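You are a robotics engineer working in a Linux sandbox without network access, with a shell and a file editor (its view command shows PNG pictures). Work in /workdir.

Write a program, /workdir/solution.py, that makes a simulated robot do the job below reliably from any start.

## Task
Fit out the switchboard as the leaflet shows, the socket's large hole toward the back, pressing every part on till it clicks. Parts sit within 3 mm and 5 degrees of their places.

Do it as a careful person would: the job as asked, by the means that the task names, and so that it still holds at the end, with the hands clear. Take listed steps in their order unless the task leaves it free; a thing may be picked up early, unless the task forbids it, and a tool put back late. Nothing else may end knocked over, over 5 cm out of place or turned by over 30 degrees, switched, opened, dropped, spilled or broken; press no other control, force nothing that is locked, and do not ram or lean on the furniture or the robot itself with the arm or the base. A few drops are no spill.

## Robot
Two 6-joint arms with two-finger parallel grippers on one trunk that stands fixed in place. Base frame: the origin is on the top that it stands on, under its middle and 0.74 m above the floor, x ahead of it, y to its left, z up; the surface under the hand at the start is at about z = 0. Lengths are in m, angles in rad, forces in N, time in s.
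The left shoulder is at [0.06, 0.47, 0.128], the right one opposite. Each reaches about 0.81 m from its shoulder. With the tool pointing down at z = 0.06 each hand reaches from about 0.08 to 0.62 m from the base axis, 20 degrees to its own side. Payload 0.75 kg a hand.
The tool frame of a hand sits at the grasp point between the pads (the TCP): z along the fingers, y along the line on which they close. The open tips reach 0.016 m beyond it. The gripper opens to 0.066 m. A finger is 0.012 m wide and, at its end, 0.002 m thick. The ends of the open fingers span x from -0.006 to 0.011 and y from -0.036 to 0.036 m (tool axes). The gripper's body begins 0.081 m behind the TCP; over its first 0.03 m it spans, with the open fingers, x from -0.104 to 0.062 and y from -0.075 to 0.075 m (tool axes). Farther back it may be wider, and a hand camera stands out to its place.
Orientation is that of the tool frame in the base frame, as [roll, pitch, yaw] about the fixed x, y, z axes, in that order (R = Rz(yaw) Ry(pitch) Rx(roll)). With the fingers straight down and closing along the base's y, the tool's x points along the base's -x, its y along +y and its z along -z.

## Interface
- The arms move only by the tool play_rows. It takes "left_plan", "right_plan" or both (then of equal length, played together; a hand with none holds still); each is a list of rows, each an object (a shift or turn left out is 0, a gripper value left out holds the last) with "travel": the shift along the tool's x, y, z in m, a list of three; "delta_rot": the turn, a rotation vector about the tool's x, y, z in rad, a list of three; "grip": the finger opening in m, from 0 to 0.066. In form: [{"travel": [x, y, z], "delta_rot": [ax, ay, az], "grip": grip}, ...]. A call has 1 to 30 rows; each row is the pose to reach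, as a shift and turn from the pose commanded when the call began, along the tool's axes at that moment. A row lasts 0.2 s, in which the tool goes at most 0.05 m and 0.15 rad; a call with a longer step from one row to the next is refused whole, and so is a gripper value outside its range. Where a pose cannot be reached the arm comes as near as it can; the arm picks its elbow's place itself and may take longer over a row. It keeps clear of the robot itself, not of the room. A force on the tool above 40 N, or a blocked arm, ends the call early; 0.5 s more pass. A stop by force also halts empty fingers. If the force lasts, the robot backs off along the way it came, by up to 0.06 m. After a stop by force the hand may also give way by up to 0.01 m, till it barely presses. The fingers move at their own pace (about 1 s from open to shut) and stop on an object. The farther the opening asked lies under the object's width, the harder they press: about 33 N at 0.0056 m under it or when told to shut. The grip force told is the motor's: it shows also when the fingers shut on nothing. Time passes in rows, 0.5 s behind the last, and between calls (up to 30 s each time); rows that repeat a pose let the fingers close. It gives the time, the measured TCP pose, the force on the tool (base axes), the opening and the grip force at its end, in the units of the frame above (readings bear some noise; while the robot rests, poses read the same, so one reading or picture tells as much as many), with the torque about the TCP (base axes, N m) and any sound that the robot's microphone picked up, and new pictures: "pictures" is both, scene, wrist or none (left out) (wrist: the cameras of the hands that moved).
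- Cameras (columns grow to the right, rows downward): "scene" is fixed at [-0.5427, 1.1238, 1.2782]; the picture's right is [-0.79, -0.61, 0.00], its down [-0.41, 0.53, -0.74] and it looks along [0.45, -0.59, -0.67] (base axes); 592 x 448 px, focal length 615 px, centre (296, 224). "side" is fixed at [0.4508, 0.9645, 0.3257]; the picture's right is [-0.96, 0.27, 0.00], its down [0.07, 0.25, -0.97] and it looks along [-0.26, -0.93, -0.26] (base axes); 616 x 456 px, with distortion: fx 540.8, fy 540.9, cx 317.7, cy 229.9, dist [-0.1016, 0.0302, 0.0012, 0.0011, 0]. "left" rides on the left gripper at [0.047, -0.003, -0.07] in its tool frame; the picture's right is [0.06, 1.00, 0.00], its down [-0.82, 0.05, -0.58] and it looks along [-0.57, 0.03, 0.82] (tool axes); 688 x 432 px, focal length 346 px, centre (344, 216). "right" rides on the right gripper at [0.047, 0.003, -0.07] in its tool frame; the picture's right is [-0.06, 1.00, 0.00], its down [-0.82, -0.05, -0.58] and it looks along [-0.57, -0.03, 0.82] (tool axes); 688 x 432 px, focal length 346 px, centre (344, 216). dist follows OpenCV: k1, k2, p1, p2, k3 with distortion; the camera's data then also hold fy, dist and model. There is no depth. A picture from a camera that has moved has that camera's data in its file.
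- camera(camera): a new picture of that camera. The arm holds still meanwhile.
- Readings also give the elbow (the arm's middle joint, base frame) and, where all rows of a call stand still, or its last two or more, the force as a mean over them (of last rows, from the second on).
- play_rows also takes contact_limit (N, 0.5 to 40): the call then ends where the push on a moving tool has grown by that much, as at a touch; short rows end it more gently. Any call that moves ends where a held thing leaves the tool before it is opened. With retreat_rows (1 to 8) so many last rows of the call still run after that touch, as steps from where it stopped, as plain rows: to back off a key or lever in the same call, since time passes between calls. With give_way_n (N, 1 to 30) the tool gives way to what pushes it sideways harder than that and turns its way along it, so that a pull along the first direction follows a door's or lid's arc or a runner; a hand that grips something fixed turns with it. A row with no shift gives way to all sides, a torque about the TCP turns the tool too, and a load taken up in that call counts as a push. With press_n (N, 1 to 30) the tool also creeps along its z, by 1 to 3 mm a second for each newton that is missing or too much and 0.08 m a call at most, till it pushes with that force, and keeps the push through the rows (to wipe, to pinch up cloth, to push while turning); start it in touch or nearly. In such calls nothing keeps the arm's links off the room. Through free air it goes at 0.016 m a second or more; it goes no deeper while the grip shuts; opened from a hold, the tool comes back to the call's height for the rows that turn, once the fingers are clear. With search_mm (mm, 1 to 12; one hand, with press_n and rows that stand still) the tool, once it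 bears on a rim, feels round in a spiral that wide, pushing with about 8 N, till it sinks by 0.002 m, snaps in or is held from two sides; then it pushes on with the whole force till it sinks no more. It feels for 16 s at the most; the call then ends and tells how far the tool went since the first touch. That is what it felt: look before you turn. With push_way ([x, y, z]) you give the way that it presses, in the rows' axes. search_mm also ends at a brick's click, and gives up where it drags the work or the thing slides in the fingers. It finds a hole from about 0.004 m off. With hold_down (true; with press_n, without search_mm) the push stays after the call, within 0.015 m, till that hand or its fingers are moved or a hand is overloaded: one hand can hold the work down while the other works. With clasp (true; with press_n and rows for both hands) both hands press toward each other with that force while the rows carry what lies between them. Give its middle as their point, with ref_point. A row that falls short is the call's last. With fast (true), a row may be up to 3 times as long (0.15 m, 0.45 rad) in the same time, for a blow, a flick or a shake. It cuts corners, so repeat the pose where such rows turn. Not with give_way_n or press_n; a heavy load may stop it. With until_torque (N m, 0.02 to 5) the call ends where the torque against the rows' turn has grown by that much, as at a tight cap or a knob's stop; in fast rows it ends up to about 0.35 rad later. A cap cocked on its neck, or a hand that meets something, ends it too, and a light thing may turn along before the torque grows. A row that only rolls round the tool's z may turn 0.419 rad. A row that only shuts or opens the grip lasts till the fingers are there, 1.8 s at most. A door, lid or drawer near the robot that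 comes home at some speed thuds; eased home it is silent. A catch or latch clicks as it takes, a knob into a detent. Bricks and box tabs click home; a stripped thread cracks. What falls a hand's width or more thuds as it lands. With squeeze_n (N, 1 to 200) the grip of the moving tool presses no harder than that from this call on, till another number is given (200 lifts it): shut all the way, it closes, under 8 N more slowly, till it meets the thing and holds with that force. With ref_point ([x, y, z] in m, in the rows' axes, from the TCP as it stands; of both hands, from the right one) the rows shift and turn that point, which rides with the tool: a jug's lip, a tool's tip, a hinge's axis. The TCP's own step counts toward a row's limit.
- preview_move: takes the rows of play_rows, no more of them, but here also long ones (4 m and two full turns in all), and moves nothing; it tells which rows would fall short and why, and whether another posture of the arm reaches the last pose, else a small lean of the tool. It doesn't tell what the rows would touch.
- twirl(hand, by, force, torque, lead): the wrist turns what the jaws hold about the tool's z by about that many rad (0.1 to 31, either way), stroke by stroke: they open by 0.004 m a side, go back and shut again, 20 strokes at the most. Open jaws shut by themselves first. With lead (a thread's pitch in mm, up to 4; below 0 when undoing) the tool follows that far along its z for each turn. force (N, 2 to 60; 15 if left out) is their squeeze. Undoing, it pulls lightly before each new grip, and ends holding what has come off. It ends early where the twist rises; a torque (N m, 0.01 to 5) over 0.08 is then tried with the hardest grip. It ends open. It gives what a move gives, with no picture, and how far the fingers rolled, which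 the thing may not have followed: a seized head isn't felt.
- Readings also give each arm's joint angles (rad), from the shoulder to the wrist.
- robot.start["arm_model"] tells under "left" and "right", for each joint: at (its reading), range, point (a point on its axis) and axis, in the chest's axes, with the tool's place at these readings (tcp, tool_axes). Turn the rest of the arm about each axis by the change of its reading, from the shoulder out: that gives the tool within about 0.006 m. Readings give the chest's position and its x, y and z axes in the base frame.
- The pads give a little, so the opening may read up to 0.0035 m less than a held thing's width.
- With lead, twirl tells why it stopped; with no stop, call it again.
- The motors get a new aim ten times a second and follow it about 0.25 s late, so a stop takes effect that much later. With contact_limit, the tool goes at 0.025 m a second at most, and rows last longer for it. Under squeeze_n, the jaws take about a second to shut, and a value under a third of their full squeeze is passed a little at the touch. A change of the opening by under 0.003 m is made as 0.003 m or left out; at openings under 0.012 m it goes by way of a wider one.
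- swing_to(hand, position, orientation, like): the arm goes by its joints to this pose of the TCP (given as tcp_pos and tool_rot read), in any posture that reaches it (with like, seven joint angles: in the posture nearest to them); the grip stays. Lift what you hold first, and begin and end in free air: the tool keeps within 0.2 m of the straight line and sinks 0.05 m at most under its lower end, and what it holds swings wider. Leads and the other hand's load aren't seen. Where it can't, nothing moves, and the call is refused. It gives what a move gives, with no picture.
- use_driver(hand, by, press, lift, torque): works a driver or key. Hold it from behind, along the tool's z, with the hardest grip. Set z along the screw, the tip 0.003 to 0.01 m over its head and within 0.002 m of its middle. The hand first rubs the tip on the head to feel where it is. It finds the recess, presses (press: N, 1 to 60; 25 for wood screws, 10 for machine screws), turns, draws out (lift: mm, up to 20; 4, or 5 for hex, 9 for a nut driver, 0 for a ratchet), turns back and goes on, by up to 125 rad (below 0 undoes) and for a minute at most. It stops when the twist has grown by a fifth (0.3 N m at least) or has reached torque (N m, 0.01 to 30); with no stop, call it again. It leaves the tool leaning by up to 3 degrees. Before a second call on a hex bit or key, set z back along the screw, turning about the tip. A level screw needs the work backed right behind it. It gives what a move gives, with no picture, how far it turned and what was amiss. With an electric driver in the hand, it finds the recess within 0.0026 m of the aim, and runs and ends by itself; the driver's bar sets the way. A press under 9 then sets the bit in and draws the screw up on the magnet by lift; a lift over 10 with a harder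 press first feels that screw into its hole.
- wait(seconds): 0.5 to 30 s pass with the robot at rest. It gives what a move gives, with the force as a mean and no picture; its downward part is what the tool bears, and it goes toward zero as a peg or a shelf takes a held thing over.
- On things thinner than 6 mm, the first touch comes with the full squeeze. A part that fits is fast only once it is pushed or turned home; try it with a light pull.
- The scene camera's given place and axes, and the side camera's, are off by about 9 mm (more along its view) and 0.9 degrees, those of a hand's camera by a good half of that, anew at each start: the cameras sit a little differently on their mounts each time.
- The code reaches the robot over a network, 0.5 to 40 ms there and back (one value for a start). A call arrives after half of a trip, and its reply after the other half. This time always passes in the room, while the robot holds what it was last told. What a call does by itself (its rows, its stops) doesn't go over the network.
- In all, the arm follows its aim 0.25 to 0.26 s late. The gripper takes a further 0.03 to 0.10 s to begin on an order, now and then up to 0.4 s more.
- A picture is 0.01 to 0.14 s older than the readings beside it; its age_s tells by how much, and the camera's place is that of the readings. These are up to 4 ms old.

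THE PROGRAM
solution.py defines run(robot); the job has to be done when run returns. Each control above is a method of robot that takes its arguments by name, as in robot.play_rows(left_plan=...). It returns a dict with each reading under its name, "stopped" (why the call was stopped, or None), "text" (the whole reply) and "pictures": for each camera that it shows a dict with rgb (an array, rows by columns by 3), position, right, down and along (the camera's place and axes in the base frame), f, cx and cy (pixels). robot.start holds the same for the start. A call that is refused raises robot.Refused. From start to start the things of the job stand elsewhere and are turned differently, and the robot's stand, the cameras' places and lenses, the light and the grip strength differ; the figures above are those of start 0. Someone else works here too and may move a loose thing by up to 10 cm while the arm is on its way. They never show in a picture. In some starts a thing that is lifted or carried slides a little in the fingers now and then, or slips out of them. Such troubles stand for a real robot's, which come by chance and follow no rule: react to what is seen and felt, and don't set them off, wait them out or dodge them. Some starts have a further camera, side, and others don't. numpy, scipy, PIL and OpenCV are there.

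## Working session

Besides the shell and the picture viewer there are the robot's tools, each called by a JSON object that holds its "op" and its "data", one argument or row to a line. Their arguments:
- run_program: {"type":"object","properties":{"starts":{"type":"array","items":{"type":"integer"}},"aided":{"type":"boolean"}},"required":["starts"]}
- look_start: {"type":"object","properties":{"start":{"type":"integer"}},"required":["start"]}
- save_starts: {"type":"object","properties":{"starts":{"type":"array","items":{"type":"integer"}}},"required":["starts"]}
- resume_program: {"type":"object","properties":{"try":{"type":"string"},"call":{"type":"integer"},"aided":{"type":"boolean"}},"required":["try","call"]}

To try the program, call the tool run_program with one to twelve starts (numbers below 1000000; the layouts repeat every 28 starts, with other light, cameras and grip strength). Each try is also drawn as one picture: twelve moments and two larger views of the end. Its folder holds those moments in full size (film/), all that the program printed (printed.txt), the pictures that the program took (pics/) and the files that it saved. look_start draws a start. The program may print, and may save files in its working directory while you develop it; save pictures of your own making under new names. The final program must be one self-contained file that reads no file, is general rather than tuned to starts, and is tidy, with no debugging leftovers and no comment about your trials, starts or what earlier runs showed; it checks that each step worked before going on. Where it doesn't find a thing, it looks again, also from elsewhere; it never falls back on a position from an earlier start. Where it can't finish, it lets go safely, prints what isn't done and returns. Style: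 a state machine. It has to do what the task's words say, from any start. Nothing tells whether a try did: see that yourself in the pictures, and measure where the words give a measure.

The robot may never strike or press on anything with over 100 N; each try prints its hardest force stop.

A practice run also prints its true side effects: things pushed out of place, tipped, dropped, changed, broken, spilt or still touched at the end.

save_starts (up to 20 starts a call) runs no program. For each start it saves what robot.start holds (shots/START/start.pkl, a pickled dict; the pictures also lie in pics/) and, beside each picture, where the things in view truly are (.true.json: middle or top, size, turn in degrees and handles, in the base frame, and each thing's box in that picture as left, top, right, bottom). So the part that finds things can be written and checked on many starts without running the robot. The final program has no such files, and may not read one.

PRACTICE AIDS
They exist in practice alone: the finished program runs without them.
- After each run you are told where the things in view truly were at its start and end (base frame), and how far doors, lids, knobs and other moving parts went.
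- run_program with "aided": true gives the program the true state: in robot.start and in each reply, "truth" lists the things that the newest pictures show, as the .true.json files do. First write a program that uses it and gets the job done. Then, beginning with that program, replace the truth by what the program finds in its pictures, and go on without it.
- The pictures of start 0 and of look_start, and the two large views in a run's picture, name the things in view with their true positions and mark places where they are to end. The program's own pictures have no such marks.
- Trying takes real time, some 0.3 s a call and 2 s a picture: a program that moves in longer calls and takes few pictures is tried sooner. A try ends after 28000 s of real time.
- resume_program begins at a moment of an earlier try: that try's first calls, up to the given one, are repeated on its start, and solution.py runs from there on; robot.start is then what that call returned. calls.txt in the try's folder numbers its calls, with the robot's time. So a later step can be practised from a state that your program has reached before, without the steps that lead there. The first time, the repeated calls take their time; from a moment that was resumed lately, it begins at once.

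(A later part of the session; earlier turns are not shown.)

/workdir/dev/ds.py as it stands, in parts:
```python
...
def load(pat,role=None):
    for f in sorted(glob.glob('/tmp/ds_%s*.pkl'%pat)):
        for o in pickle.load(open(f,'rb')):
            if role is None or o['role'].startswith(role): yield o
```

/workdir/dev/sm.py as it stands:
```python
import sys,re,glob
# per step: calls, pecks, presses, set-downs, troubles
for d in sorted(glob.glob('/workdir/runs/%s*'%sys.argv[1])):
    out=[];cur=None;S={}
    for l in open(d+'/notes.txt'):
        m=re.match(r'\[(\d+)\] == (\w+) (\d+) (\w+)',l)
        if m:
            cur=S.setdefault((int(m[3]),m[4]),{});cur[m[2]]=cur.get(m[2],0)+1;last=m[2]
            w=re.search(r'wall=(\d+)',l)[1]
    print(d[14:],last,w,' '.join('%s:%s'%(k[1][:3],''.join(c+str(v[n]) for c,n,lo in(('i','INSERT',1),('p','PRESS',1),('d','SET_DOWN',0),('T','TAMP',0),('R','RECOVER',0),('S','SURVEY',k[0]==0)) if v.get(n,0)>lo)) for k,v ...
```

{"op": "run_program", "data": {
  "starts": [28,29,30,31,33,34,35,36,37,39],
  "aided": true
}}

```text
start 28: the program ran to its end; ended at 1180 s after 718 calls; force stops 0; side effects: none; picture: runs/025_start28/film.png
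truly, at the start (base frame, m): switchboard box middle [0.293, 0.007, 0.019], turned -90.0 degrees; red main switch middle [0.253, 0.331, 0.02], turned -90.0 degrees; black fuse base middle [0.253, -0.239, 0.019], turned -90.0 degrees; orange neon indicator middle [0.253, 0.203, 0.02], turned -90.0 degrees; white switch module middle [0.253, -0.137, 0.02], turned -90.0 degrees; grey fan regulator middle [0.253, -0.302, 0.024], turned -90.0 degrees; three pin socket module middle [0.253, 0.267, 0.019], turned -90.0 degrees; white switch module middle [0.237, 0.373, 0.017], turned -96.0 degrees; white switch module middle [0.348, 0.155, 0.02], turned -90.0 degrees; white switch module middle [0.401, -0.154, 0.013], turned -9.0 degrees; green bell push middle [0.253, -0.188, 0.021], turned -90.0 degrees; china fuse carrier middle [0.351, 0.249, 0.014], turned 9.0 degrees; black regulator knob middle [0.167, -0.383, 0.008], turned 27.0 degrees; gold cover frame middle [0.373, 0.411, 0.009], turned -114.0 degrees; gold cover frame middle [0.38, -0.354, 0.009], turned -94.0 degrees; right module board middle [0.303, -0.253, 0.003], turned -90.0 degrees
truly, at the end (base frame, m): switchboard box middle [0.293, 0.007, 0.019], turned -90.0 degrees; red main switch middle [0.331, 0.063, 0.037], turned 90.0 degrees; black fuse base middle [0.331, 0.041, 0.036], turned 90.0 degrees; orange neon indicator middle [0.331, 0.018, 0.038], turned 90.0 degrees; white switch module middle [0.331, -0.004, 0.037], turned 90.0 degrees; grey fan regulator middle [0.331, -0.038, 0.041], turned -90.0 degrees; three pin socket module middle [0.255, 0.052, 0.036], turned -90.0 degrees; white switch module middle [0.255, 0.018, 0.038], turned -90.0 degrees; white switch module middle [0.255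, -0.004, 0.037], turned -90.0 degrees; white switch module middle [0.255, -0.027, 0.037], turned 90.0 degrees; green bell push middle [0.255, -0.049, 0.039], turned -90.0 degrees; china fuse carrier middle [0.331, 0.041, 0.052], turned -90.0 degrees; black regulator knob middle [0.331, -0.038, 0.056], turned -105.0 degrees; gold cover frame middle [0.255, 0.007, 0.043], turned 90.0 degrees; gold cover frame middle [0.331, 0.007, 0.043], turned 90.0 degrees; right module board middle [0.303, -0.253, 0.003], turned -90.0 degrees
step 13: the frame does not lie as it seemed to
step 13: the frame is not where it was seen
the switchboard is fitted out

start 29: the program ran to its end; ended at 1085 s after 655 calls; force stops 0; side effects: none; picture: runs/025_start29/film.png
truly, at the start (base frame, m): switchboard box middle [0.293, 0.013, 0.019], turned -92.0 degrees; red main switch middle [0.219, 0.362, 0.014], turned 178.0 degrees; black fuse base middle [0.246, -0.232, 0.019], turned -92.0 degrees; orange neon indicator middle [0.259, 0.21, 0.02], turned -92.0 degrees; white switch module middle [0.249, -0.13, 0.02], turned -92.0 degrees; grey fan regulator middle [0.168, -0.305, 0.018], turned 132.0 degrees; three pin socket module middle [0.26, 0.274, 0.019], turned -92.0 degrees; white switch module middle [0.321, 0.416, 0.015], turned 88.0 degrees; white switch module middle [0.234, 0.423, 0.013], turned 82.0 degrees; white switch module middle [0.401, -0.136, 0.011], turned -3.0 degrees; green bell push middle [0.248, -0.181, 0.021], turned -92.0 degrees; china fuse carrier middle [0.257, 0.16, 0.017], turned -92.0 degrees; black regulator knob middle [0.204, -0.379, 0.012], turned 151.0 degrees; gold cover frame middle [0.358, 0.301, 0.011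], turned -92.0 degrees; gold cover frame middle [0.376, -0.369, 0.008], turned -112.0 degrees; right module board middle [0.296, -0.247, 0.003], turned -92.0 degrees
truly, at the end (base frame, m): switchboard box middle [0.293, 0.013, 0.019], turned -92.0 degrees; red main switch middle [0.333, 0.068, 0.038], turned 89.0 degrees; black fuse base middle [0.332, 0.046, 0.036], turned 88.0 degrees; orange neon indicator middle [0.332, 0.023, 0.037], turned 88.0 degrees; white switch module middle [0.254, -0.02, 0.037], turned -92.0 degrees; grey fan regulator middle [0.33, -0.033, 0.041], turned -92.0 degrees; three pin socket module middle [0.256, 0.059, 0.036], turned -92.0 degrees; white switch module middle [0.255, 0.003, 0.037], turned 88.0 degrees; white switch module middle [0.256, 0.025, 0.037], turned -92.0 degrees; white switch module middle [0.331, 0.001, 0.037], turned -92.0 degrees; green bell push middle [0.254, -0.042, 0.038], turned -92.0 degrees; china fuse carrier middle [0.332, 0.046, 0.051], turned -91.0 degrees; black regulator knob middle [0.33, -0.033, 0.056], turned 25.0 degrees; gold cover frame middle [0.255, 0.014, 0.043], turned -92.0 degrees; gold cover frame middle [0.331, 0.012, 0.043], turned 88.0 degrees; left module board middle [0.311, 0.273, 0.003], turned -92.0 degrees
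step 7: the fingers did not close on the switch as they should
the switchboard is fitted out

start 30: the program ran to its end; ended at 1069 s after 647 calls; force stops 0; side effects: none; picture: runs/025_start30/film.png
truly, at the start (base frame, m): switchboard box middle [0.293, 0.007, 0.019], turned -90.0 degrees; red main switch middle [0.253, 0.331, 0.02], turned -90.0 degrees; black fuse base middle [0.253, -0.239, 0.019], turned -90.0 degrees; orange neon indicator middle [0.253, 0.203, 0.02], turned -90.0 degrees; white switch module middle [0.253, -0.137, 0.02], turned -90.0 degrees; grey fan regulator middle [0.248, -0.328, 0.024], turned 149.0 degrees; three pin socket module middle [0.253, 0.267, 0.019], turned -90.0 degrees; white switch module middle [0.348, 0.155, 0.02], turned -90.0 degrees; white switch module middle [0.348, -0.141, 0.02], turned -90.0 degrees; green bell push middle [0.404, -0.108, 0.011], turned 23.0 degrees; china fuse carrier middle [0.253, 0.153, 0.017], turned -90.0 degrees; black regulator knob middle [0.088, -0.277, 0.008], turned 95.0 degrees; gold cover frame middle [0.35, 0.297, 0.011], turned -90.0 degrees; gold cover frame middle [0.35, -0.283, 0.011], turned -90.0 degrees; left module board middle [0.303, 0.267, 0.003], turned -90.0 degrees; right module board middle [0.303, -0.253, 0.003], turned -90.0 degrees
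truly, at the end (base frame, m): switchboard box middle [0.293, 0.007, 0.019], turned -90.0 degrees; red main switch middle [0.331, 0.063, 0.038], turned -90.0 degrees; black fuse base middle [0.331, 0.041, 0.036], turned 90.0 degrees; orange neon indicator middle [0.331, 0.018, 0.038], turned 90.0 degrees; white switch module middle [0.255, -0.027, 0.037], turned -90.0 degrees; grey fan regulator middle [0.331, -0.038, 0.041], turned -90.0 degrees; three pin socket module middle [0.255, 0.052, 0.036], turned -90.0 degrees; white switch module middle [0.255, 0.018, 0.037], turned -90.0 degrees; white switch module middle [0.255, -0.004, 0.037], turned -90.0 degrees; white switch module middle [0.331, -0.004, 0.037], turned 90.0 degrees; green bell push middle [0.255, -0.049, 0.038], turned -90.0 degrees; china fuse carrier middle [0.331, 0.041, 0.051], turned 90.0 degrees; black regulator knob middle [0.331, -0.038, 0.056], turned -142.0 degrees; gold cover frame middle [0.255, 0.007, 0.043], turned -90.0 degrees; gold cover frame middle [0.331, 0.007, 0.043], turned 90.0 degrees; left module board middle [0.303, 0.267, 0.003], turned -90.0 degrees
step 12: the carrier is not where it was seen
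the switchboard is fitted out

start 31: the program ran to its end; ended at 998 s after 617 calls; force stops 0; side effects: none; picture: runs/025_start31/film.png
truly, at the start (base frame, m): switchboard box middle [0.293, 0.007, 0.019], turned -90.0 degrees; red main switch middle [0.253, 0.331, 0.02], turned -90.0 degrees; black fuse base middle [0.253, -0.239, 0.019], turned -90.0 degrees; orange neon indicator middle [0.253, 0.203, 0.02], turned -90.0 degrees; white switch module middle [0.253, -0.137, 0.02], turned -90.0 degrees; grey fan regulator middle [0.16, -0.279, 0.018], turned -25.0 degrees; three pin socket module middle [0.205, 0.414, 0.016], turned 14.0 degrees; white switch module middle [0.288, 0.415, 0.015], turned 119.0 degrees; white switch module middle [0.348, 0.155, 0.02], turned -90.0 degrees; white switch module middle [0.348, -0.141, 0.02], turned -90.0 degrees; green bell push middle [0.253, -0.188, 0.021], turned -90.0 degrees; china fuse carrier middle [0.253, 0.153, 0.017], turned -90.0 degrees; black regulator knob middle [0.21, -0.413, 0.008], turned -112.0 degrees; gold cover frame middle [0.35, 0.297, 0.011], turned -90.0 degrees; gold cover frame middle [0.327, -0.381, 0.011], turned -93.0 degrees; switchboard leaflet middle [0.55, 0.071, 0.133], turned -78.0 degrees
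truly, at the end (base frame, m): switchboard box middle [0.293, 0.007, 0.019], turned -90.0 degrees; red main switch middle [0.331, 0.063, 0.037], turned -90.0 degrees; black fuse base middle [0.331, 0.041, 0.036], turned 90.0 degrees; orange neon indicator middle [0.331, 0.018, 0.037], turned 90.0 degrees; white switch module middle [0.255, -0.027, 0.037], turned -90.0 degrees; grey fan regulator middle [0.331, -0.038, 0.041], turned -90.0 degrees; three pin socket module middle [0.255, 0.052, 0.036], turned -90.0 degrees; white switch module middle [0.255, 0.018, 0.037], turned -90.0 degrees; white switch module middle [0.255, -0.004, 0.037], turned -90.0 degrees; white switch module middle [0.331, -0.004, 0.037], turned 90.0 degrees; green bell push middle [0.255, -0.049, 0.039], turned -90.0 degrees; china fuse carrier middle [0.331, 0.041, 0.051], turned 90.0 degrees; black regulator knob middle [0.331, -0.038, 0.056], turned 125.0 degrees; gold cover frame middle [0.255, 0.007, 0.043], turned 90.0 degrees; gold cover frame middle [0.331, 0.007, 0.043], turned 90.0 degrees; left module board middle [0.303, 0.267, 0.003], turned -90.0 degrees
step 2: the base is not where it was seen
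the switchboard is fitted out

start 33: the program ran to its end; ended at 1060 s after 655 calls; force stops 0; side effects: none; picture: runs/025_start33/film.png
truly, at the start (base frame, m): switchboard box middle [0.293, 0.007, 0.019], turned -90.0 degrees; red main switch middle [0.253, 0.331, 0.02], turned -90.0 degrees; black fuse base middle [0.253, -0.239, 0.019], turned -90.0 degrees; orange neon indicator middle [0.253, 0.203, 0.02], turned -90.0 degrees; white switch module middle [0.253, -0.137, 0.02], turned -90.0 degrees; grey fan regulator middle [0.144, -0.296, 0.018], turned 172.0 degrees; three pin socket module middle [0.253, 0.267, 0.019], turned -90.0 degrees; white switch module middle [0.243, 0.413, 0.015], turned 90.0 degrees; white switch module middle [0.348, 0.155, 0.02], turned -90.0 degrees; white switch module middle [0.4, -0.158, 0.015], turned 32.0 degrees; green bell push middle [0.253, -0.188, 0.021], turned -90.0 degrees; china fuse carrier middle [0.253, 0.153, 0.017], turned -90.0 degrees; black regulator knob middle [0.283, -0.395, 0.012], turned 9.0 degrees; gold cover frame middle [0.35, 0.297, 0.011], turned -90.0 degrees; gold cover frame middle [0.347, -0.391, 0.01], turned 90.0 degrees; right module board middle [0.303, -0.253, 0.003], turned -90.0 degrees
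truly, at the end (base frame, m): switchboard box middle [0.293, 0.007, 0.019], turned -90.0 degrees; red main switch middle [0.331, 0.063, 0.038], turned -90.0 degrees; black fuse base middle [0.331, 0.041, 0.036], turned 90.0 degrees; orange neon indicator middle [0.331, 0.018, 0.037], turned 90.0 degrees; white switch module middle [0.331, -0.004, 0.037], turned 90.0 degrees; grey fan regulator middle [0.331, -0.038, 0.041], turned 90.0 degrees; three pin socket module middle [0.255, 0.052, 0.036], turned -90.0 degrees; white switch module middle [0.255, 0.018, 0.037], turned 90.0 degrees; white switch module middle [0.255, -0.004, 0.037], turned -90.0 degrees; white switch module middle [0.255, -0.027, 0.037], turned -90.0 degrees; green bell push middle [0.255, -0.049, 0.038], turned -90.0 degrees; china fuse carrier middle [0.331, 0.041, 0.051], turned 90.0 degrees; black regulator knob middle [0.331, -0.038, 0.056], turned 139.0 degrees; gold cover frame middle [0.255, 0.007, 0.043], turned -90.0 degrees; gold cover frame middle [0.331, 0.007, 0.043], turned -90.0 degrees; left module board middle [0.303, 0.267, 0.003], turned -90.0 degrees
the switchboard is fitted out

start 34: the program ran to its end; ended at 1050 s after 657 calls; force stops 0; side effects: none; picture: runs/025_start34/film.png
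truly, at the start (base frame, m): switchboard box middle [0.293, 0.007, 0.019], turned -90.0 degrees; red main switch middle [0.278, 0.332, 0.017], turned 3.0 degrees; black fuse base middle [0.22, -0.244, 0.019], turned 77.0 degrees; orange neon indicator middle [0.253, 0.203, 0.02], turned -90.0 degrees; white switch module middle [0.253, -0.137, 0.02], turned -90.0 degrees; grey fan regulator middle [0.115, -0.286, 0.018], turned -63.0 degrees; three pin socket module middle [0.253, 0.267, 0.019], turned -90.0 degrees; white switch module middle [0.24, 0.413, 0.015], turned 58.0 degrees; white switch module middle [0.348, 0.155, 0.02], turned -90.0 degrees; white switch module middle [0.348, -0.141, 0.02], turned -90.0 degrees; green bell push middle [0.253, -0.188, 0.021], turned -90.0 degrees; china fuse carrier middle [0.253, 0.153, 0.017], turned -90.0 degrees; black regulator knob middle [0.184, -0.408, 0.008], turned -115.0 degrees; gold cover frame middle [0.358, 0.389, 0.011], turned 97.0 degrees; gold cover frame middle [0.381, -0.342, 0.009], turned -91.0 degrees; left module board middle [0.303, 0.267, 0.003], turned -90.0 degrees
truly, at the end (base frame, m): switchboard box middle [0.293, 0.007, 0.019], turned -90.0 degrees; red main switch middle [0.331, 0.063, 0.037], turned -90.0 degrees; black fuse base middle [0.331, 0.041, 0.036], turned -90.0 degrees; orange neon indicator middle [0.331, 0.018, 0.037], turned -90.0 degrees; white switch module middle [0.331, -0.004, 0.037], turned 90.0 degrees; grey fan regulator middle [0.331, -0.038, 0.041], turned 90.0 degrees; three pin socket module middle [0.255, 0.052, 0.036], turned -90.0 degrees; white switch module middle [0.255, 0.018, 0.037], turned 90.0 degrees; white switch module middle [0.255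, -0.004, 0.037], turned -90.0 degrees; white switch module middle [0.255, -0.027, 0.037], turned -90.0 degrees; green bell push middle [0.255, -0.049, 0.038], turned -90.0 degrees; china fuse carrier middle [0.331, 0.041, 0.051], turned -90.0 degrees; black regulator knob middle [0.331, -0.038, 0.056], turned 41.0 degrees; gold cover frame middle [0.255, 0.007, 0.043], turned 90.0 degrees; gold cover frame middle [0.331, 0.007, 0.043], turned 90.0 degrees; left module board middle [0.303, 0.267, 0.003], turned -90.0 degrees
step 3: the neon is not where it was seen
the switchboard is fitted out

start 35: the program ran to its end; ended at 1298 s after 760 calls; force stops 0; side effects: none; picture: runs/025_start35/film.png
truly, at the start (base frame, m): switchboard box middle [0.293, 0.007, 0.019], turned -90.0 degrees; red main switch middle [0.225, 0.398, 0.017], turned -64.0 degrees; black fuse base middle [0.253, -0.239, 0.019], turned -90.0 degrees; orange neon indicator middle [0.253, 0.203, 0.02], turned -90.0 degrees; white switch module middle [0.253, -0.137, 0.02], turned -90.0 degrees; grey fan regulator middle [0.134, -0.286, 0.018], turned -68.0 degrees; three pin socket module middle [0.253, 0.267, 0.019], turned -90.0 degrees; white switch module middle [0.279, 0.406, 0.016], turned 115.0 degrees; white switch module middle [0.348, 0.155, 0.02], turned -90.0 degrees; white switch module middle [0.402, -0.142, 0.012], turned -1.0 degrees; green bell push middle [0.394, -0.226, 0.016], turned 12.0 degrees; china fuse carrier middle [0.253, 0.153, 0.017], turned -90.0 degrees; black regulator knob middle [0.128, -0.357, 0.008], turned 113.0 degrees; gold cover frame middle [0.35, 0.297, 0.011], turned -90.0 degrees; gold cover frame middle [0.357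, -0.36, 0.011], turned -150.0 degrees; right module board middle [0.303, -0.253, 0.003], turned -90.0 degrees
truly, at the end (base frame, m): switchboard box middle [0.293, 0.007, 0.019], turned -90.0 degrees; red main switch middle [0.331, 0.063, 0.037], turned -90.0 degrees; black fuse base middle [0.331, 0.041, 0.036], turned 90.0 degrees; orange neon indicator middle [0.331, 0.018, 0.037], turned -90.0 degrees; white switch module middle [0.331, -0.004, 0.037], turned -90.0 degrees; grey fan regulator middle [0.331, -0.038, 0.041], turned 90.0 degrees; three pin socket module middle [0.255, 0.052, 0.036], turned -90.0 degrees; white switch module middle [0.255, 0.018, 0.037], turned 90.0 degrees; white switch module middle [0.255, -0.004, 0.037], turned -90.0 degrees; white switch module middle [0.255, -0.027, 0.037], turned -90.0 degrees; green bell push middle [0.255, -0.049, 0.038], turned -90.0 degrees; china fuse carrier middle [0.332, 0.041, 0.051], turned 90.0 degrees; black regulator knob middle [0.331, -0.038, 0.056], turned -102.0 degrees; gold cover frame middle [0.255, 0.007, 0.043], turned -90.0 degrees; gold cover frame middle [0.331, 0.007, 0.043], turned 90.0 degrees; left module board middle [0.303, 0.267, 0.003], turned -90.0 degrees
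step 3: the neon does not lie as it seemed to
step 3: the neon is not where it was seen
step 5: the right arm was stopped
step 5: the right arm was stopped
the switchboard is fitted out

start 36: the program ran to its end; ended at 1023 s after 639 calls; force stops 0; side effects: none; picture: runs/025_start36/film.png
truly, at the start (base frame, m): switchboard box middle [0.293, 0.007, 0.019], turned -90.0 degrees; red main switch middle [0.253, 0.331, 0.02], turned -90.0 degrees; black fuse base middle [0.253, -0.239, 0.019], turned -90.0 degrees; orange neon indicator middle [0.253, 0.203, 0.02], turned -90.0 degrees; white switch module middle [0.4, -0.188, 0.014], turned 0.0 degrees; grey fan regulator middle [0.122, -0.351, 0.018], turned 80.0 degrees; three pin socket module middle [0.253, 0.267, 0.019], turned -90.0 degrees; white switch module middle [0.226, 0.399, 0.017], turned 136.0 degrees; white switch module middle [0.348, 0.155, 0.02], turned -90.0 degrees; white switch module middle [0.375, -0.254, 0.017], turned 91.0 degrees; green bell push middle [0.253, -0.188, 0.021], turned -90.0 degrees; china fuse carrier middle [0.253, 0.153, 0.017], turned -90.0 degrees; black regulator knob middle [0.253, -0.367, 0.014], turned -90.0 degrees; gold cover frame middle [0.35, 0.297, 0.011], turned -90.0 degrees; gold cover frame middle [0.372, -0.391, 0.008], turned 38.0 degrees; right module board middle [0.303, -0.253, 0.003], turned -90.0 degrees
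truly, at the end (base frame, m): switchboard box middle [0.293, 0.007, 0.019], turned -90.0 degrees; black fuse base middle [0.331, 0.041, 0.036], turned 90.0 degrees; orange neon indicator middle [0.331, 0.018, 0.037], turned 90.0 degrees; white switch module middle [0.331, -0.004, 0.038], turned 90.0 degrees; grey fan regulator middle [0.331, -0.038, 0.041], turned -90.0 degrees; three pin socket module middle [0.255, 0.052, 0.036], turned -90.0 degrees; white switch module middle [0.255, 0.018, 0.037], turned 90.0 degrees; white switch module middle [0.255, -0.004, 0.037], turned -90.0 degrees; white switch module middle [0.255, -0.027, 0.037], turned -90.0 degrees; green bell push middle [0.255, -0.049, 0.039], turned -90.0 degrees; china fuse carrier middle [0.331, 0.041, 0.051], turned 90.0 degrees; black regulator knob middle [0.331, -0.038, 0.056], turned 71.0 degrees; gold cover frame middle [0.255, 0.007, 0.043], turned -90.0 degrees; gold cover frame middle [0.331, 0.007, 0.043], turned -90.0 degrees; left module board middle [0.303, 0.267, 0.003], turned -90.0 degrees; right module board middle [0.303, -0.253, 0.003], turned -90.0 degrees
the switchboard is fitted out

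start 37: the program ran to its end; ended at 926 s after 604 calls; force stops 0; side effects: none; picture: runs/025_start37/film.png
truly, at the start (base frame, m): switchboard box middle [0.245, -0.001, 0.019], turned -91.0 degrees; red main switch middle [0.21, 0.323, 0.02], turned -91.0 degrees; black fuse base middle [0.201, -0.247, 0.019], turned -91.0 degrees; orange neon indicator middle [0.208, 0.195, 0.02], turned -91.0 degrees; white switch module middle [0.203, -0.145, 0.02], turned -91.0 degrees; grey fan regulator middle [0.152, -0.312, 0.021], turned 174.0 degrees; three pin socket module middle [0.209, 0.259, 0.019], turned -91.0 degrees; white switch module middle [0.211, 0.375, 0.02], turned -91.0 degrees; white switch module middle [0.302, 0.146, 0.02], turned -91.0 degrees; white switch module middle [0.345, -0.157, 0.015], turned 24.0 degrees; green bell push middle [0.202, -0.196, 0.021], turned -91.0 degrees; china fuse carrier middle [0.207, 0.145, 0.017], turned -91.0 degrees; black regulator knob middle [0.157, -0.382, 0.011], turned 1.0 degrees; gold cover frame middle [0.337, 0.395, 0.009], turned -158.0 degrees; gold cover frame middle [0.327, -0.36, 0.011], turned -139.0 degrees; switchboard leaflet middle [0.522, 0.088, 0.133], turned -87.0 degrees
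truly, at the end (base frame, m): switchboard box middle [0.245, -0.001, 0.019], turned -91.0 degrees; red main switch middle [0.284, 0.055, 0.037], turned -91.0 degrees; black fuse base middle [0.283, 0.032, 0.036], turned -91.0 degrees; orange neon indicator middle [0.283, 0.01, 0.037], turned -91.0 degrees; white switch module middle [0.283, -0.013, 0.037], turned -91.0 degrees; grey fan regulator middle [0.282, -0.047, 0.041], turned 89.0 degrees; three pin socket module middle [0.208, 0.044, 0.036], turned -91.0 degrees; white switch module middle [0.207, 0.011, 0.037], turned -91.0 degrees; white switch module middle [0.207, -0.012, 0.037], turned -91.0 degrees; white switch module middle [0.206, -0.034, 0.037], turned -91.0 degrees; green bell push middle [0.206, -0.057, 0.038], turned -91.0 degrees; china fuse carrier middle [0.284, 0.032, 0.051], turned -91.0 degrees; black regulator knob middle [0.282, -0.047, 0.056], turned 1.0 degrees; gold cover frame middle [0.207, -0.001, 0.043], turned 89.0 degrees; gold cover frame middle [0.283, -0.002, 0.043], turned -91.0 degrees; left module board middle [0.259, 0.259, 0.003], turned -91.0 degrees
the switchboard is fitted out

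start 39: the program ran to its end; ended at 1037 s after 652 calls; force stops 0; side effects: none; picture: runs/025_start39/film.png
truly, at the start (base frame, m): switchboard box middle [0.293, 0.007, 0.019], turned -90.0 degrees; red main switch middle [0.28, 0.371, 0.017], turned -15.0 degrees; black fuse base middle [0.387, -0.204, 0.019], turned -3.0 degrees; orange neon indicator middle [0.253, 0.203, 0.02], turned -90.0 degrees; white switch module middle [0.253, -0.137, 0.02], turned -90.0 degrees; grey fan regulator middle [0.134, -0.347, 0.018], turned 29.0 degrees; three pin socket module middle [0.253, 0.267, 0.019], turned -90.0 degrees; white switch module middle [0.213, 0.378, 0.016], turned -154.0 degrees; white switch module middle [0.348, 0.155, 0.02], turned -90.0 degrees; white switch module middle [0.348, -0.141, 0.02], turned -90.0 degrees; green bell push middle [0.253, -0.188, 0.021], turned -90.0 degrees; china fuse carrier middle [0.253, 0.153, 0.017], turned -90.0 degrees; black regulator knob middle [0.111, -0.283, 0.008], turned 180.0 degrees; gold cover frame middle [0.39, 0.388, 0.008], turned 98.0 degrees; gold cover frame middle [0.376, -0.346, 0.009], turned 88.0 degrees; switchboard leaflet middle [0.545, -0.085, 0.133], turned -96.0 degrees
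truly, at the end (base frame, m): switchboard box middle [0.293, 0.007, 0.019], turned -90.0 degrees; red main switch middle [0.331, 0.063, 0.037], turned -90.0 degrees; black fuse base middle [0.331, 0.041, 0.036], turned 90.0 degrees; orange neon indicator middle [0.331, 0.018, 0.037], turned 90.0 degrees; white switch module middle [0.331, -0.004, 0.037], turned -90.0 degrees; grey fan regulator middle [0.331, -0.038, 0.041], turned -90.0 degrees; three pin socket module middle [0.255, 0.052, 0.036], turned -90.0 degrees; white switch module middle [0.255, 0.018, 0.037], turned 90.0 degrees; white switch module middle [0.255, -0.004, 0.037], turned -90.0 degrees; white switch module middle [0.255, -0.027, 0.037], turned -90.0 degrees; green bell push middle [0.255, -0.049, 0.038], turned -90.0 degrees; china fuse carrier middle [0.331, 0.041, 0.051], turned 90.0 degrees; black regulator knob middle [0.331, -0.038, 0.056], turned 21.0 degrees; gold cover frame middle [0.255, 0.007, 0.043], turned 90.0 degrees; gold cover frame middle [0.331, 0.007, 0.043], turned 90.0 degrees; left module board middle [0.303, 0.267, 0.003], turned -90.0 degrees
the switchboard is fitted out
```

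```bash
cd /workdir/dev; cp -r src src_025; python3 sm.py 025; grep -h -B8 -A16 "STOP" ../runs/025_start35/notes.txt | grep -vE "^(left|right)_(tool|wrist|moment|opening|gripper|elbow)" | cut -c1-230; grep -B8 -A10 "did not close" ../runs/025_start29/notes.txt | cut -c1-200; grep -m1 "seated" ../runs/025_start36/notes.txt
```

```text
025_start28 FINISH 1635 mai: bas: neo: swi: reg: soc: swi:d2 swi: swi:d2 bel: kno: car:d1 fra:i3p2R2 fra:
025_start29 FINISH 1485 mai: bas: neo: swi:d1 reg: soc: swi:d2R1 swi:d1 swi: bel: kno: car: fra: fra:i2
025_start30 FINISH 1475 mai: bas: neo: swi: reg: soc: swi:d2 swi: swi: bel:d2 kno: car:R1 fra: fra:
025_start31 FINISH 1324 mai: bas:i2R1 neo: swi: reg: soc: swi:d1 swi: swi: bel: kno: car: fra: fra:
025_start33 FINISH 1434 mai: bas: neo:i4 swi: reg: soc: swi:d1 swi: swi:d2 bel: kno: car: fra: fra:
025_start34 FINISH 1454 mai:d1 bas: neo:i2R1 swi: reg: soc: swi:d2 swi: swi: bel: kno: car: fra: fra:
025_start35 FINISH 1752 mai:d2 bas: neo:R2 swi: reg:R2 soc: swi:d1 swi: swi:d1 bel:d2 kno: car: fra: fra:
025_start36 FINISH 1394 mai: bas: neo: swi:d1 reg: soc: swi:d1 swi: swi:d1 bel: kno: car: fra:i2 fra:
025_start37 FINISH 1246 mai: bas: neo: swi: reg: soc: swi: swi: swi:d1 bel: kno:d1 car: fra: fra:
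025_start39 FINISH 1440 mai:i2d2 bas: neo: swi: reg: soc: swi:i2d2 swi: swi: bel: kno: car: fra: fra:
[276]    close regulator [ 137.6 -286.7   17.5] tilt 0 share 0.86 met 0.94 | true regulator [-3.6  0.7  0.5] t0 y-68
[278]    square 0.753 0.523 view 43 heading 111 | true regulator [-3.6  0.7  0.5] t0 y-68
[278] == PLAN 4 regulator right t=0 wall=643
[278]    plan cost 4.6 (here 1.6, direct 4.6)
[279] == PICK 4 regulator right t=513 wall=644
[282]    second look [ 0.1  0.2 -0.3 -0.7 -0.3  0.1] 0.93
[285]    at grasp [ 0.3 -0.4 -0.8 -0.3 -0.2  0. ] 59.0
[286]    width 43.8 45.0
[287]    STOP stopped in row 7 (right hand): the held thing left the tool; the commanded pose is now the measured one t: 528.1
left_tcp_pos: [0.3306, 0.4366, 0.2363]
left_joint angles: [0.15, -0.264, 0.0, 1.826, -0.038, 1.616, 0.168]
right_tcp_pos: [0.1306, -0.282, 0.0844]
[287] TROUBLE the right arm was stopped
[287] == RECOVER 4 regulator right t=528 wall=658
[289]    LOST at [ 135.2 -281.5   85.1]
[289] == SEARCH 4 regulator right t=531 wall=661
[297]    loose frame(359,292 t0 0.54) frame(359,-365 t0 0.50) socket(258,263 t12 0.76) regulator(136,-281 t0 0.84) bell(398,-229 t88 0.78) switch(358,147 t0 0.77) switch(406,-146 t80 0.69) switch(286,404 t76 0.66) knob(129,-355 t1
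--
[300]    close regulator [ 137.  -281.5   17.5] tilt 0 share 0.87 met 0.95 | true regulator [-3.   0.5  0.5] t0 y-56
[302]    square 0.718 0.502 view 43 heading 124 | true regulator [-3.   0.5  0.5] t0 y-56
[302] == PLAN 4 regulator right t=0 wall=690
[302]    plan cost 8.2 (here 1.5, direct 8.2)
[303] == PICK 4 regulator right t=561 wall=691
[305]    second look [-0.4  0.7 -0.3 -0.   0.  -0.1] 0.95
[308]    at grasp [ 0.4 -0.3 -0.3 -0.2 -0.  -0. ] 59.0
[309]    width 43.8 45.0
[310]    STOP stopped in row 5 (right hand): the held thing left the tool; the commanded pose is now the measured one t: 574.2
left_tcp_pos: [0.3305, 0.4367, 0.2363]
left_joint angles: [0.15, -0.264, 0.0, 1.826, -0.038, 1.614, 0.168]
right_tcp_pos: [0.1282, -0.2747, 0.0747]
[310] TROUBLE the right arm was stopped
[310] == RECOVER 4 regulator right t=574 wall=703
[312]    LOST at [ 132.6 -273.    75.6]
[312] == SEARCH 4 regulator right t=577 wall=706
[320]    loose frame(359,292 t0 0.54) frame(359,-365 t0 0.50) socket(258,263 t12 0.76) regulator(133,-277 t4 0.84) bell(398,-229 t88 0.78) switch(358,147 t0 0.77) switch(406,-146 t80 0.69) switch(286,404 t76 0.66) knob(129,-355 t1
[304]    examine knob t86 5873 0.59; knob t84 5907 0.65; switch t84 50319 0.87; bell t101 38087 0.77; bell t84 28863 0.71; switch t92 43392 0.84;
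[304]    close switch [239.7 426.5  13.5] tilt 84 share 0.56 met 0.87 | true switch [-5.7 -3.5 -0.5] t103 y82
[304] == PLAN 6 switch left t=0 wall=658
[304]    plan cost 46.2 (here 7.7, direct inf)
[305] == PICK 6 switch left t=542 wall=671
[307]    second look [ 0.6  0.1 -1.6  0.8 -0.4 -0. ] 0.74
[310]    at grasp [ 0.4 -0.1  1.4 -0.  -0.  -0.2] 41.6
[311]    width 31.2 27.6
[312] TROUBLE the fingers did not close on the switch as they should
[312] == RECOVER 6 switch left t=550 wall=680
[314] == CHOOSE 6 switch left t=552 wall=682
[314] == INSPECT 6 switch left t=552 wall=682
[317]    examine switch t16 9852 0.82; bell t98 32559 0.78; switch t93 46643 0.88; bell t84 28053 0.72; bell t93 31945 0.79; switch t84 49946 0.88; switch t97 51871 0.97;
[317]    close switch [239.5 425.2  12.2] tilt 97 share 0.52 met 0.97 | true switch [-5.5 -1.2  0.8] t102 y84
[317] == PLAN 6 switch left t=0 wall=685
[317]    plan cost 47.0 (here 7.7, direct inf)
[318] == PICK 6 switch left t=565 wall=702
[320]    second look [ 0.3 -0.6  0.6 -4.2 -0.8 -0. ] 0.92
[323]    at grasp [ 0.   0.1 -0.3 -0.1  0.4  0.2] 41.6
[100]    seated [-0.1 -0.  -1.3  0.1 -0.   0.1] 0.95 | true main [-0.1  0.   0.8] t0 y-90
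```

```bash
cd /workdir/dev; cat src/25_parts.py; ls ../runs/025_start39/film ../runs/004_start20 | head -40; python3 -c "
import json;d=json.load(open('/workdir/shots/0/pics/000_scene.true.json'));print(json.dumps(d)[:2500])"
```

```text
PITCH = 22.5        # from one pocket to the next
ROW = 37.9          # from the middle of the box to the middle of a row
BOX_HEIGHT = 38.0


def module(colour, cells=1):
    """A body for the pocket below z = 0, and a faceplate above it."""
    return (Shape().block(rect(18.5 + PITCH * (cells - 1), 37.3), -15, 2, 'black')
            .block(rect(22.1 * cells, 45), 0, 10, colour, 0.9))


def frame():
    shape = Shape().walls(rect(165, 58), 0, 9, 'gold', 0.4).walls(rect(135.6, 46.2)[::-1], 0, 9, 'gold')
    for side in (-1, 1):
        shape.block(rect(165, 5.9, 0, side * 26.05), 0, 9, 'gold', edged=False)
        shape.block(rect(14.7, 58, side * 75.15, 0), 0, 9, 'gold', edged=False)
    return shape


def regulator():
    shape = module('grey', 2).block(disc(5.4, corners=12), 8, 19.4, 'gold')
    for dot in disc(36, corners=8):
        shape.mark(disc(2.8, *dot, 6), 10, 'white')
    return shape


SHAPES = {
    'main': module('red').block(rect(16, 34), 8, 12.6, 'red', edged=False),
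    'switch': module('white').block(rect(16, 34), 8, 12.6, 'white', edged=False),
    'bell': module('white').block(disc(17.7), 8, 14.2, 'green', 1),
    'neon': module('black').block(rect(14, 26.4), 8, 13, 'orange', 1),
    'base': module('black').mark(rect(11.7, 29.7), 10, 'dark'),
    'regulator': regulator(),
    'socket': (module('ivory', 2).mark(disc(7.3, 0, 11.2, 12), 10, 'black')
               .mark(disc(5.3, 9.3, -10.5, 12), 10, 'black').mark(disc(5.3, -9.3, -10.5, 12), 10, 'black')),
    'knob': Shape().block(disc(28), 0, 14.7, 'black', 0.55).mark(disc(20.5), 15.4, 'chrome'),
    'carrier': (Shape().block(rect(10.4, 28), -8, 2, 'gold').block(rect(16, 34), 0, 14, 'white', 1.6)
                .mark(rect(4, 20), 14.2, 'red')),
    'frame': frame(),
}

# The leaflet's steps: what goes where in the box's frame (x to the right, y to the back, z = 0 on its top).
LEAFLET = [(kind, pose((cells * PITCH, row * ROW, z))) for kind, cells, row, z in (
    ('main', -2.5, 1, 0), ('base', -1.5, 1, 0), ('neon', -0.5, 1, 0), ('switch', 0.5, 1, 0), ('regulator', 2, 1, 0),
    ('socket', -2, -1, 0), ('switch', -0.5, -1, 0), ('switch', 0.5, -1, 0), ('switch', 1.5, -1, 0), ('bell', 2.5, -1, 0),
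    ('knob', 2, 1, 11), ('carrier', -1.5, 1, 10), ('frame', 0, 1, 0), ('frame', 0, -1, 0))]


@cache
def board(done):
    """The box with the parts of these steps on it."""
    shape = Shape().block(rect(199.4, 155.5), -BOX_HEIGHT, -21, 'wood', 2.5).block(rect(175, 138.8), -21, 0, 'steel')
    shape.mark(rect(99.8, 11.8), 0.3, 'yellow')
    for step, (kind, seat) in enumerate(LEAFLET):
        if step in done:
            shape.add(SHAPES[kind], seat[:3, 3])
        elif step < 10:
            shape.mark(rect(SHAPES[kind].size[0] - 2.9 + 0.4 * (SHAPES[kind].size[0] > 30), 38.1, *seat[:2, 3]), 0, 'black')
    return shape


../runs/004_start20:
calls.txt
film
film.png
log.pkl
pics
printed.txt
solution.py

../runs/025_start39/film:
00_0s.png
01_43s.png
02_77s.png
03_118s.png
04_191s.png
05_240s.png
06_338s.png
07_428s.png
08_589s.png
09_806s.png
10_899s.png
11_1037s.png
{"time_s": 0.0, "things": [{"name": "switchboard box", "centre": [0.293, 0.007, 0.019], "size": [0.2, 0.156, 0.038], "yaw": -90.0, "tilt": 0, "foot_top_z": [0.0, 0.038], "box": [268, 196, 341, 257]}, {"name": "red main switch", "centre": [0.253, 0.331, 0.02], "size": [0.022, 0.045, 0.028], "yaw": -90.0, "tilt": 0, "foot_top_z": [0.006, 0.035], "box": [232, 284, 249, 301]}, {"name": "black fuse base", "centre": [0.253, -0.239, 0.019], "size": [0.022, 0.045, 0.025], "yaw": -90.0, "tilt": 0, "foot_top_z": [0.006, 0.031], "box": [350, 183, 365, 197]}, {"name": "orange neon indicator", "centre": [0.253, 0.203, 0.02], "size": [0.022, 0.045, 0.028], "yaw": -90.0, "tilt": 0, "foot_top_z": [0.006, 0.034], "box": [268, 258, 279, 274]}, {"name": "white switch module", "centre": [0.253, -0.137, 0.02], "size": [0.022, 0.045, 0.028], "yaw": -90.0, "tilt": 0, "foot_top_z": [0.006, 0.035], "box": [332, 199, 348, 213]}, {"name":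 "grey fan regulator", "centre": [0.253, -0.302, 0.024], "size": [0.044, 0.045, 0.035], "yaw": -90.0, "tilt": 0, "foot_top_z": [0.006, 0.041], "box": [359, 172, 378, 189]}, {"name": "three pin socket module", "centre": [0.253, 0.267, 0.019], "size": [0.044, 0.045, 0.025], "yaw": -90.0, "tilt": 0, "foot_top_z": [0.006, 0.031], "box": [245, 273, 250, 285]}, {"name": "white switch module", "centre": [0.237, 0.373, 0.017], "size": [0.022, 0.045, 0.028], "yaw": -96.0, "tilt": 84, "foot_top_z": [0.004, 0.029], "box": [226, 297, 243, 314]}, {"name": "white switch module", "centre": [0.348, 0.155, 0.02], "size": [0.022, 0.045, 0.028], "yaw": -90.0, "tilt": 0, "foot_top_z": [0.006, 0.035]}, {"name": "white switch module", "centre": [0.401, -0.154, 0.013], "size": [0.022, 0.045, 0.028], "yaw": -9.0, "tilt": 104, "foot_top_z": [-0.001, 0.027], "box": [298, 180, 313, 192]}, {"name": "green bell push", "centre": [0.253, -0.188, 0.021], "size": [0.022, 0.045, 0.03], "yaw": -90.0, "tilt": 0, "foot_top_z": [0.006, 0.036], "box": [341, 191, 357, 204]}, {"name": "china fuse carrier", "centre": [0.351, 0.249, 0.014], "size": [0.016, 0.034, 0.022], "yaw": 9.0, "tilt": 90, "foot_top_z": [0.006, 0.022], "box": [228, 256, 241, 267]}, {"name": "black regulator knob", "centre": [0.167, -0.383, 0.008], "size": [0.028, 0.028, 0.015], "yaw": 27.0, "tilt": 0, "foot_top_z": [0.0, 0.015], "box": [398, 178, 407, 186]}, {"name": "gold cover frame", "centre": [0.373, 0.411, 0.009], "size": [0.165, 0.058, 0.009], "yaw": -114.0, "tilt": 3, "foot_top_z": [0.0, 0.019], "box": [156, 273,
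```

View /workdir/runs/025_start39/film.png

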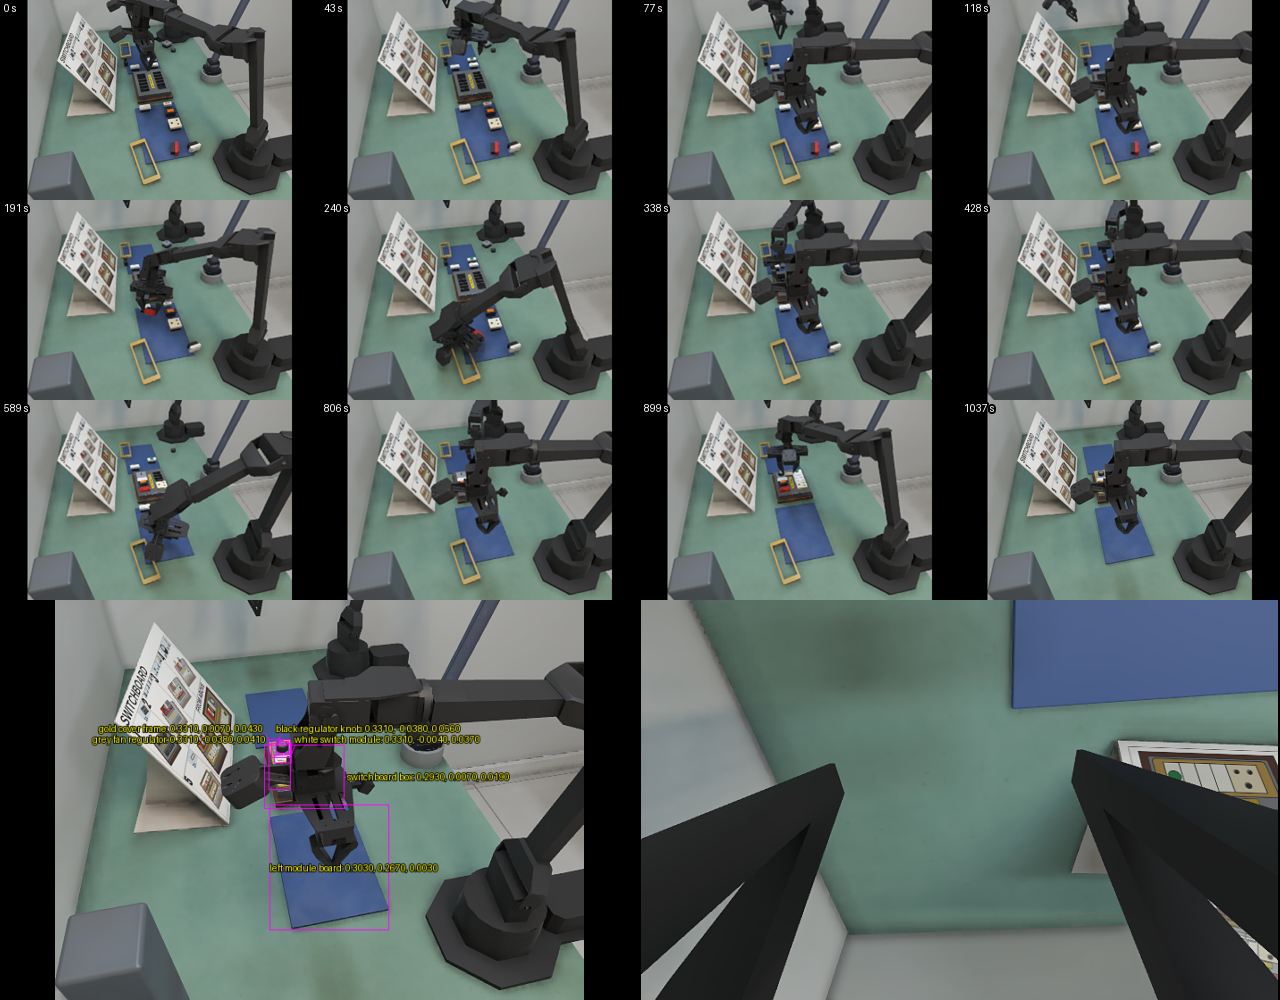

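```bash
cd /workdir; ls runs/025_start39/pics | tail -3; ls runs/004_start20/pics; python3 - <<'E'
import cv2,glob,numpy as np
a=cv2.imread(sorted(glob.glob('runs/025_start39/pics/*.png'))[-1])
fs=sorted(glob.glob('runs/004_start20/pics/*.png'))
ims=[cv2.resize(cv2.imread(f),(344,216))[::-1,::-1].copy() for f in fs[:20]]
for i,im in enumerate(ims): cv2.putText(im,fs[i][-13:-4],(3,15),0,.5,(0,255,255))
while len(ims)%4: ims.append(ims[0]*0)
g=np.vstack([np.hstack(ims[i:i+4]) for i in range(0,len(ims),4)])
cv2.imwrite('/tmp/a.png',g);cv2.imwrite('/tmp/b.png',cv2.resize(a[::-1,::-1],None,fx=1.5,fy=1.5))
E
```

```text
682_left.png
700_left.json
700_left.png
000_left.json
000_left.png
000_right.json
000_right.png
000_scene.json
000_scene.png
000_side.json
000_side.png
002_right.json
002_right.png
003_right.json
003_right.png
004_right.json
004_right.png
006_right.json
006_right.png
007_right.json
007_right.png
008_right.json
008_right.png
009_right.json
009_right.png
011_right.json
011_right.png
012_right.json
012_right.png
014_right.json
014_right.png
015_right.json
015_right.png
016_right.json
016_right.png
017_right.json
017_right.png
019_right.json
019_right.png
020_right.json
020_right.png
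021_right.json
021_right.png
022_right.json
022_right.png
024_left.json
024_left.png
025_left.json
025_left.png
027_left.json
027_left.png
028_left.json
028_left.png
029_left.json
029_left.png
030_left.json
030_left.png
```

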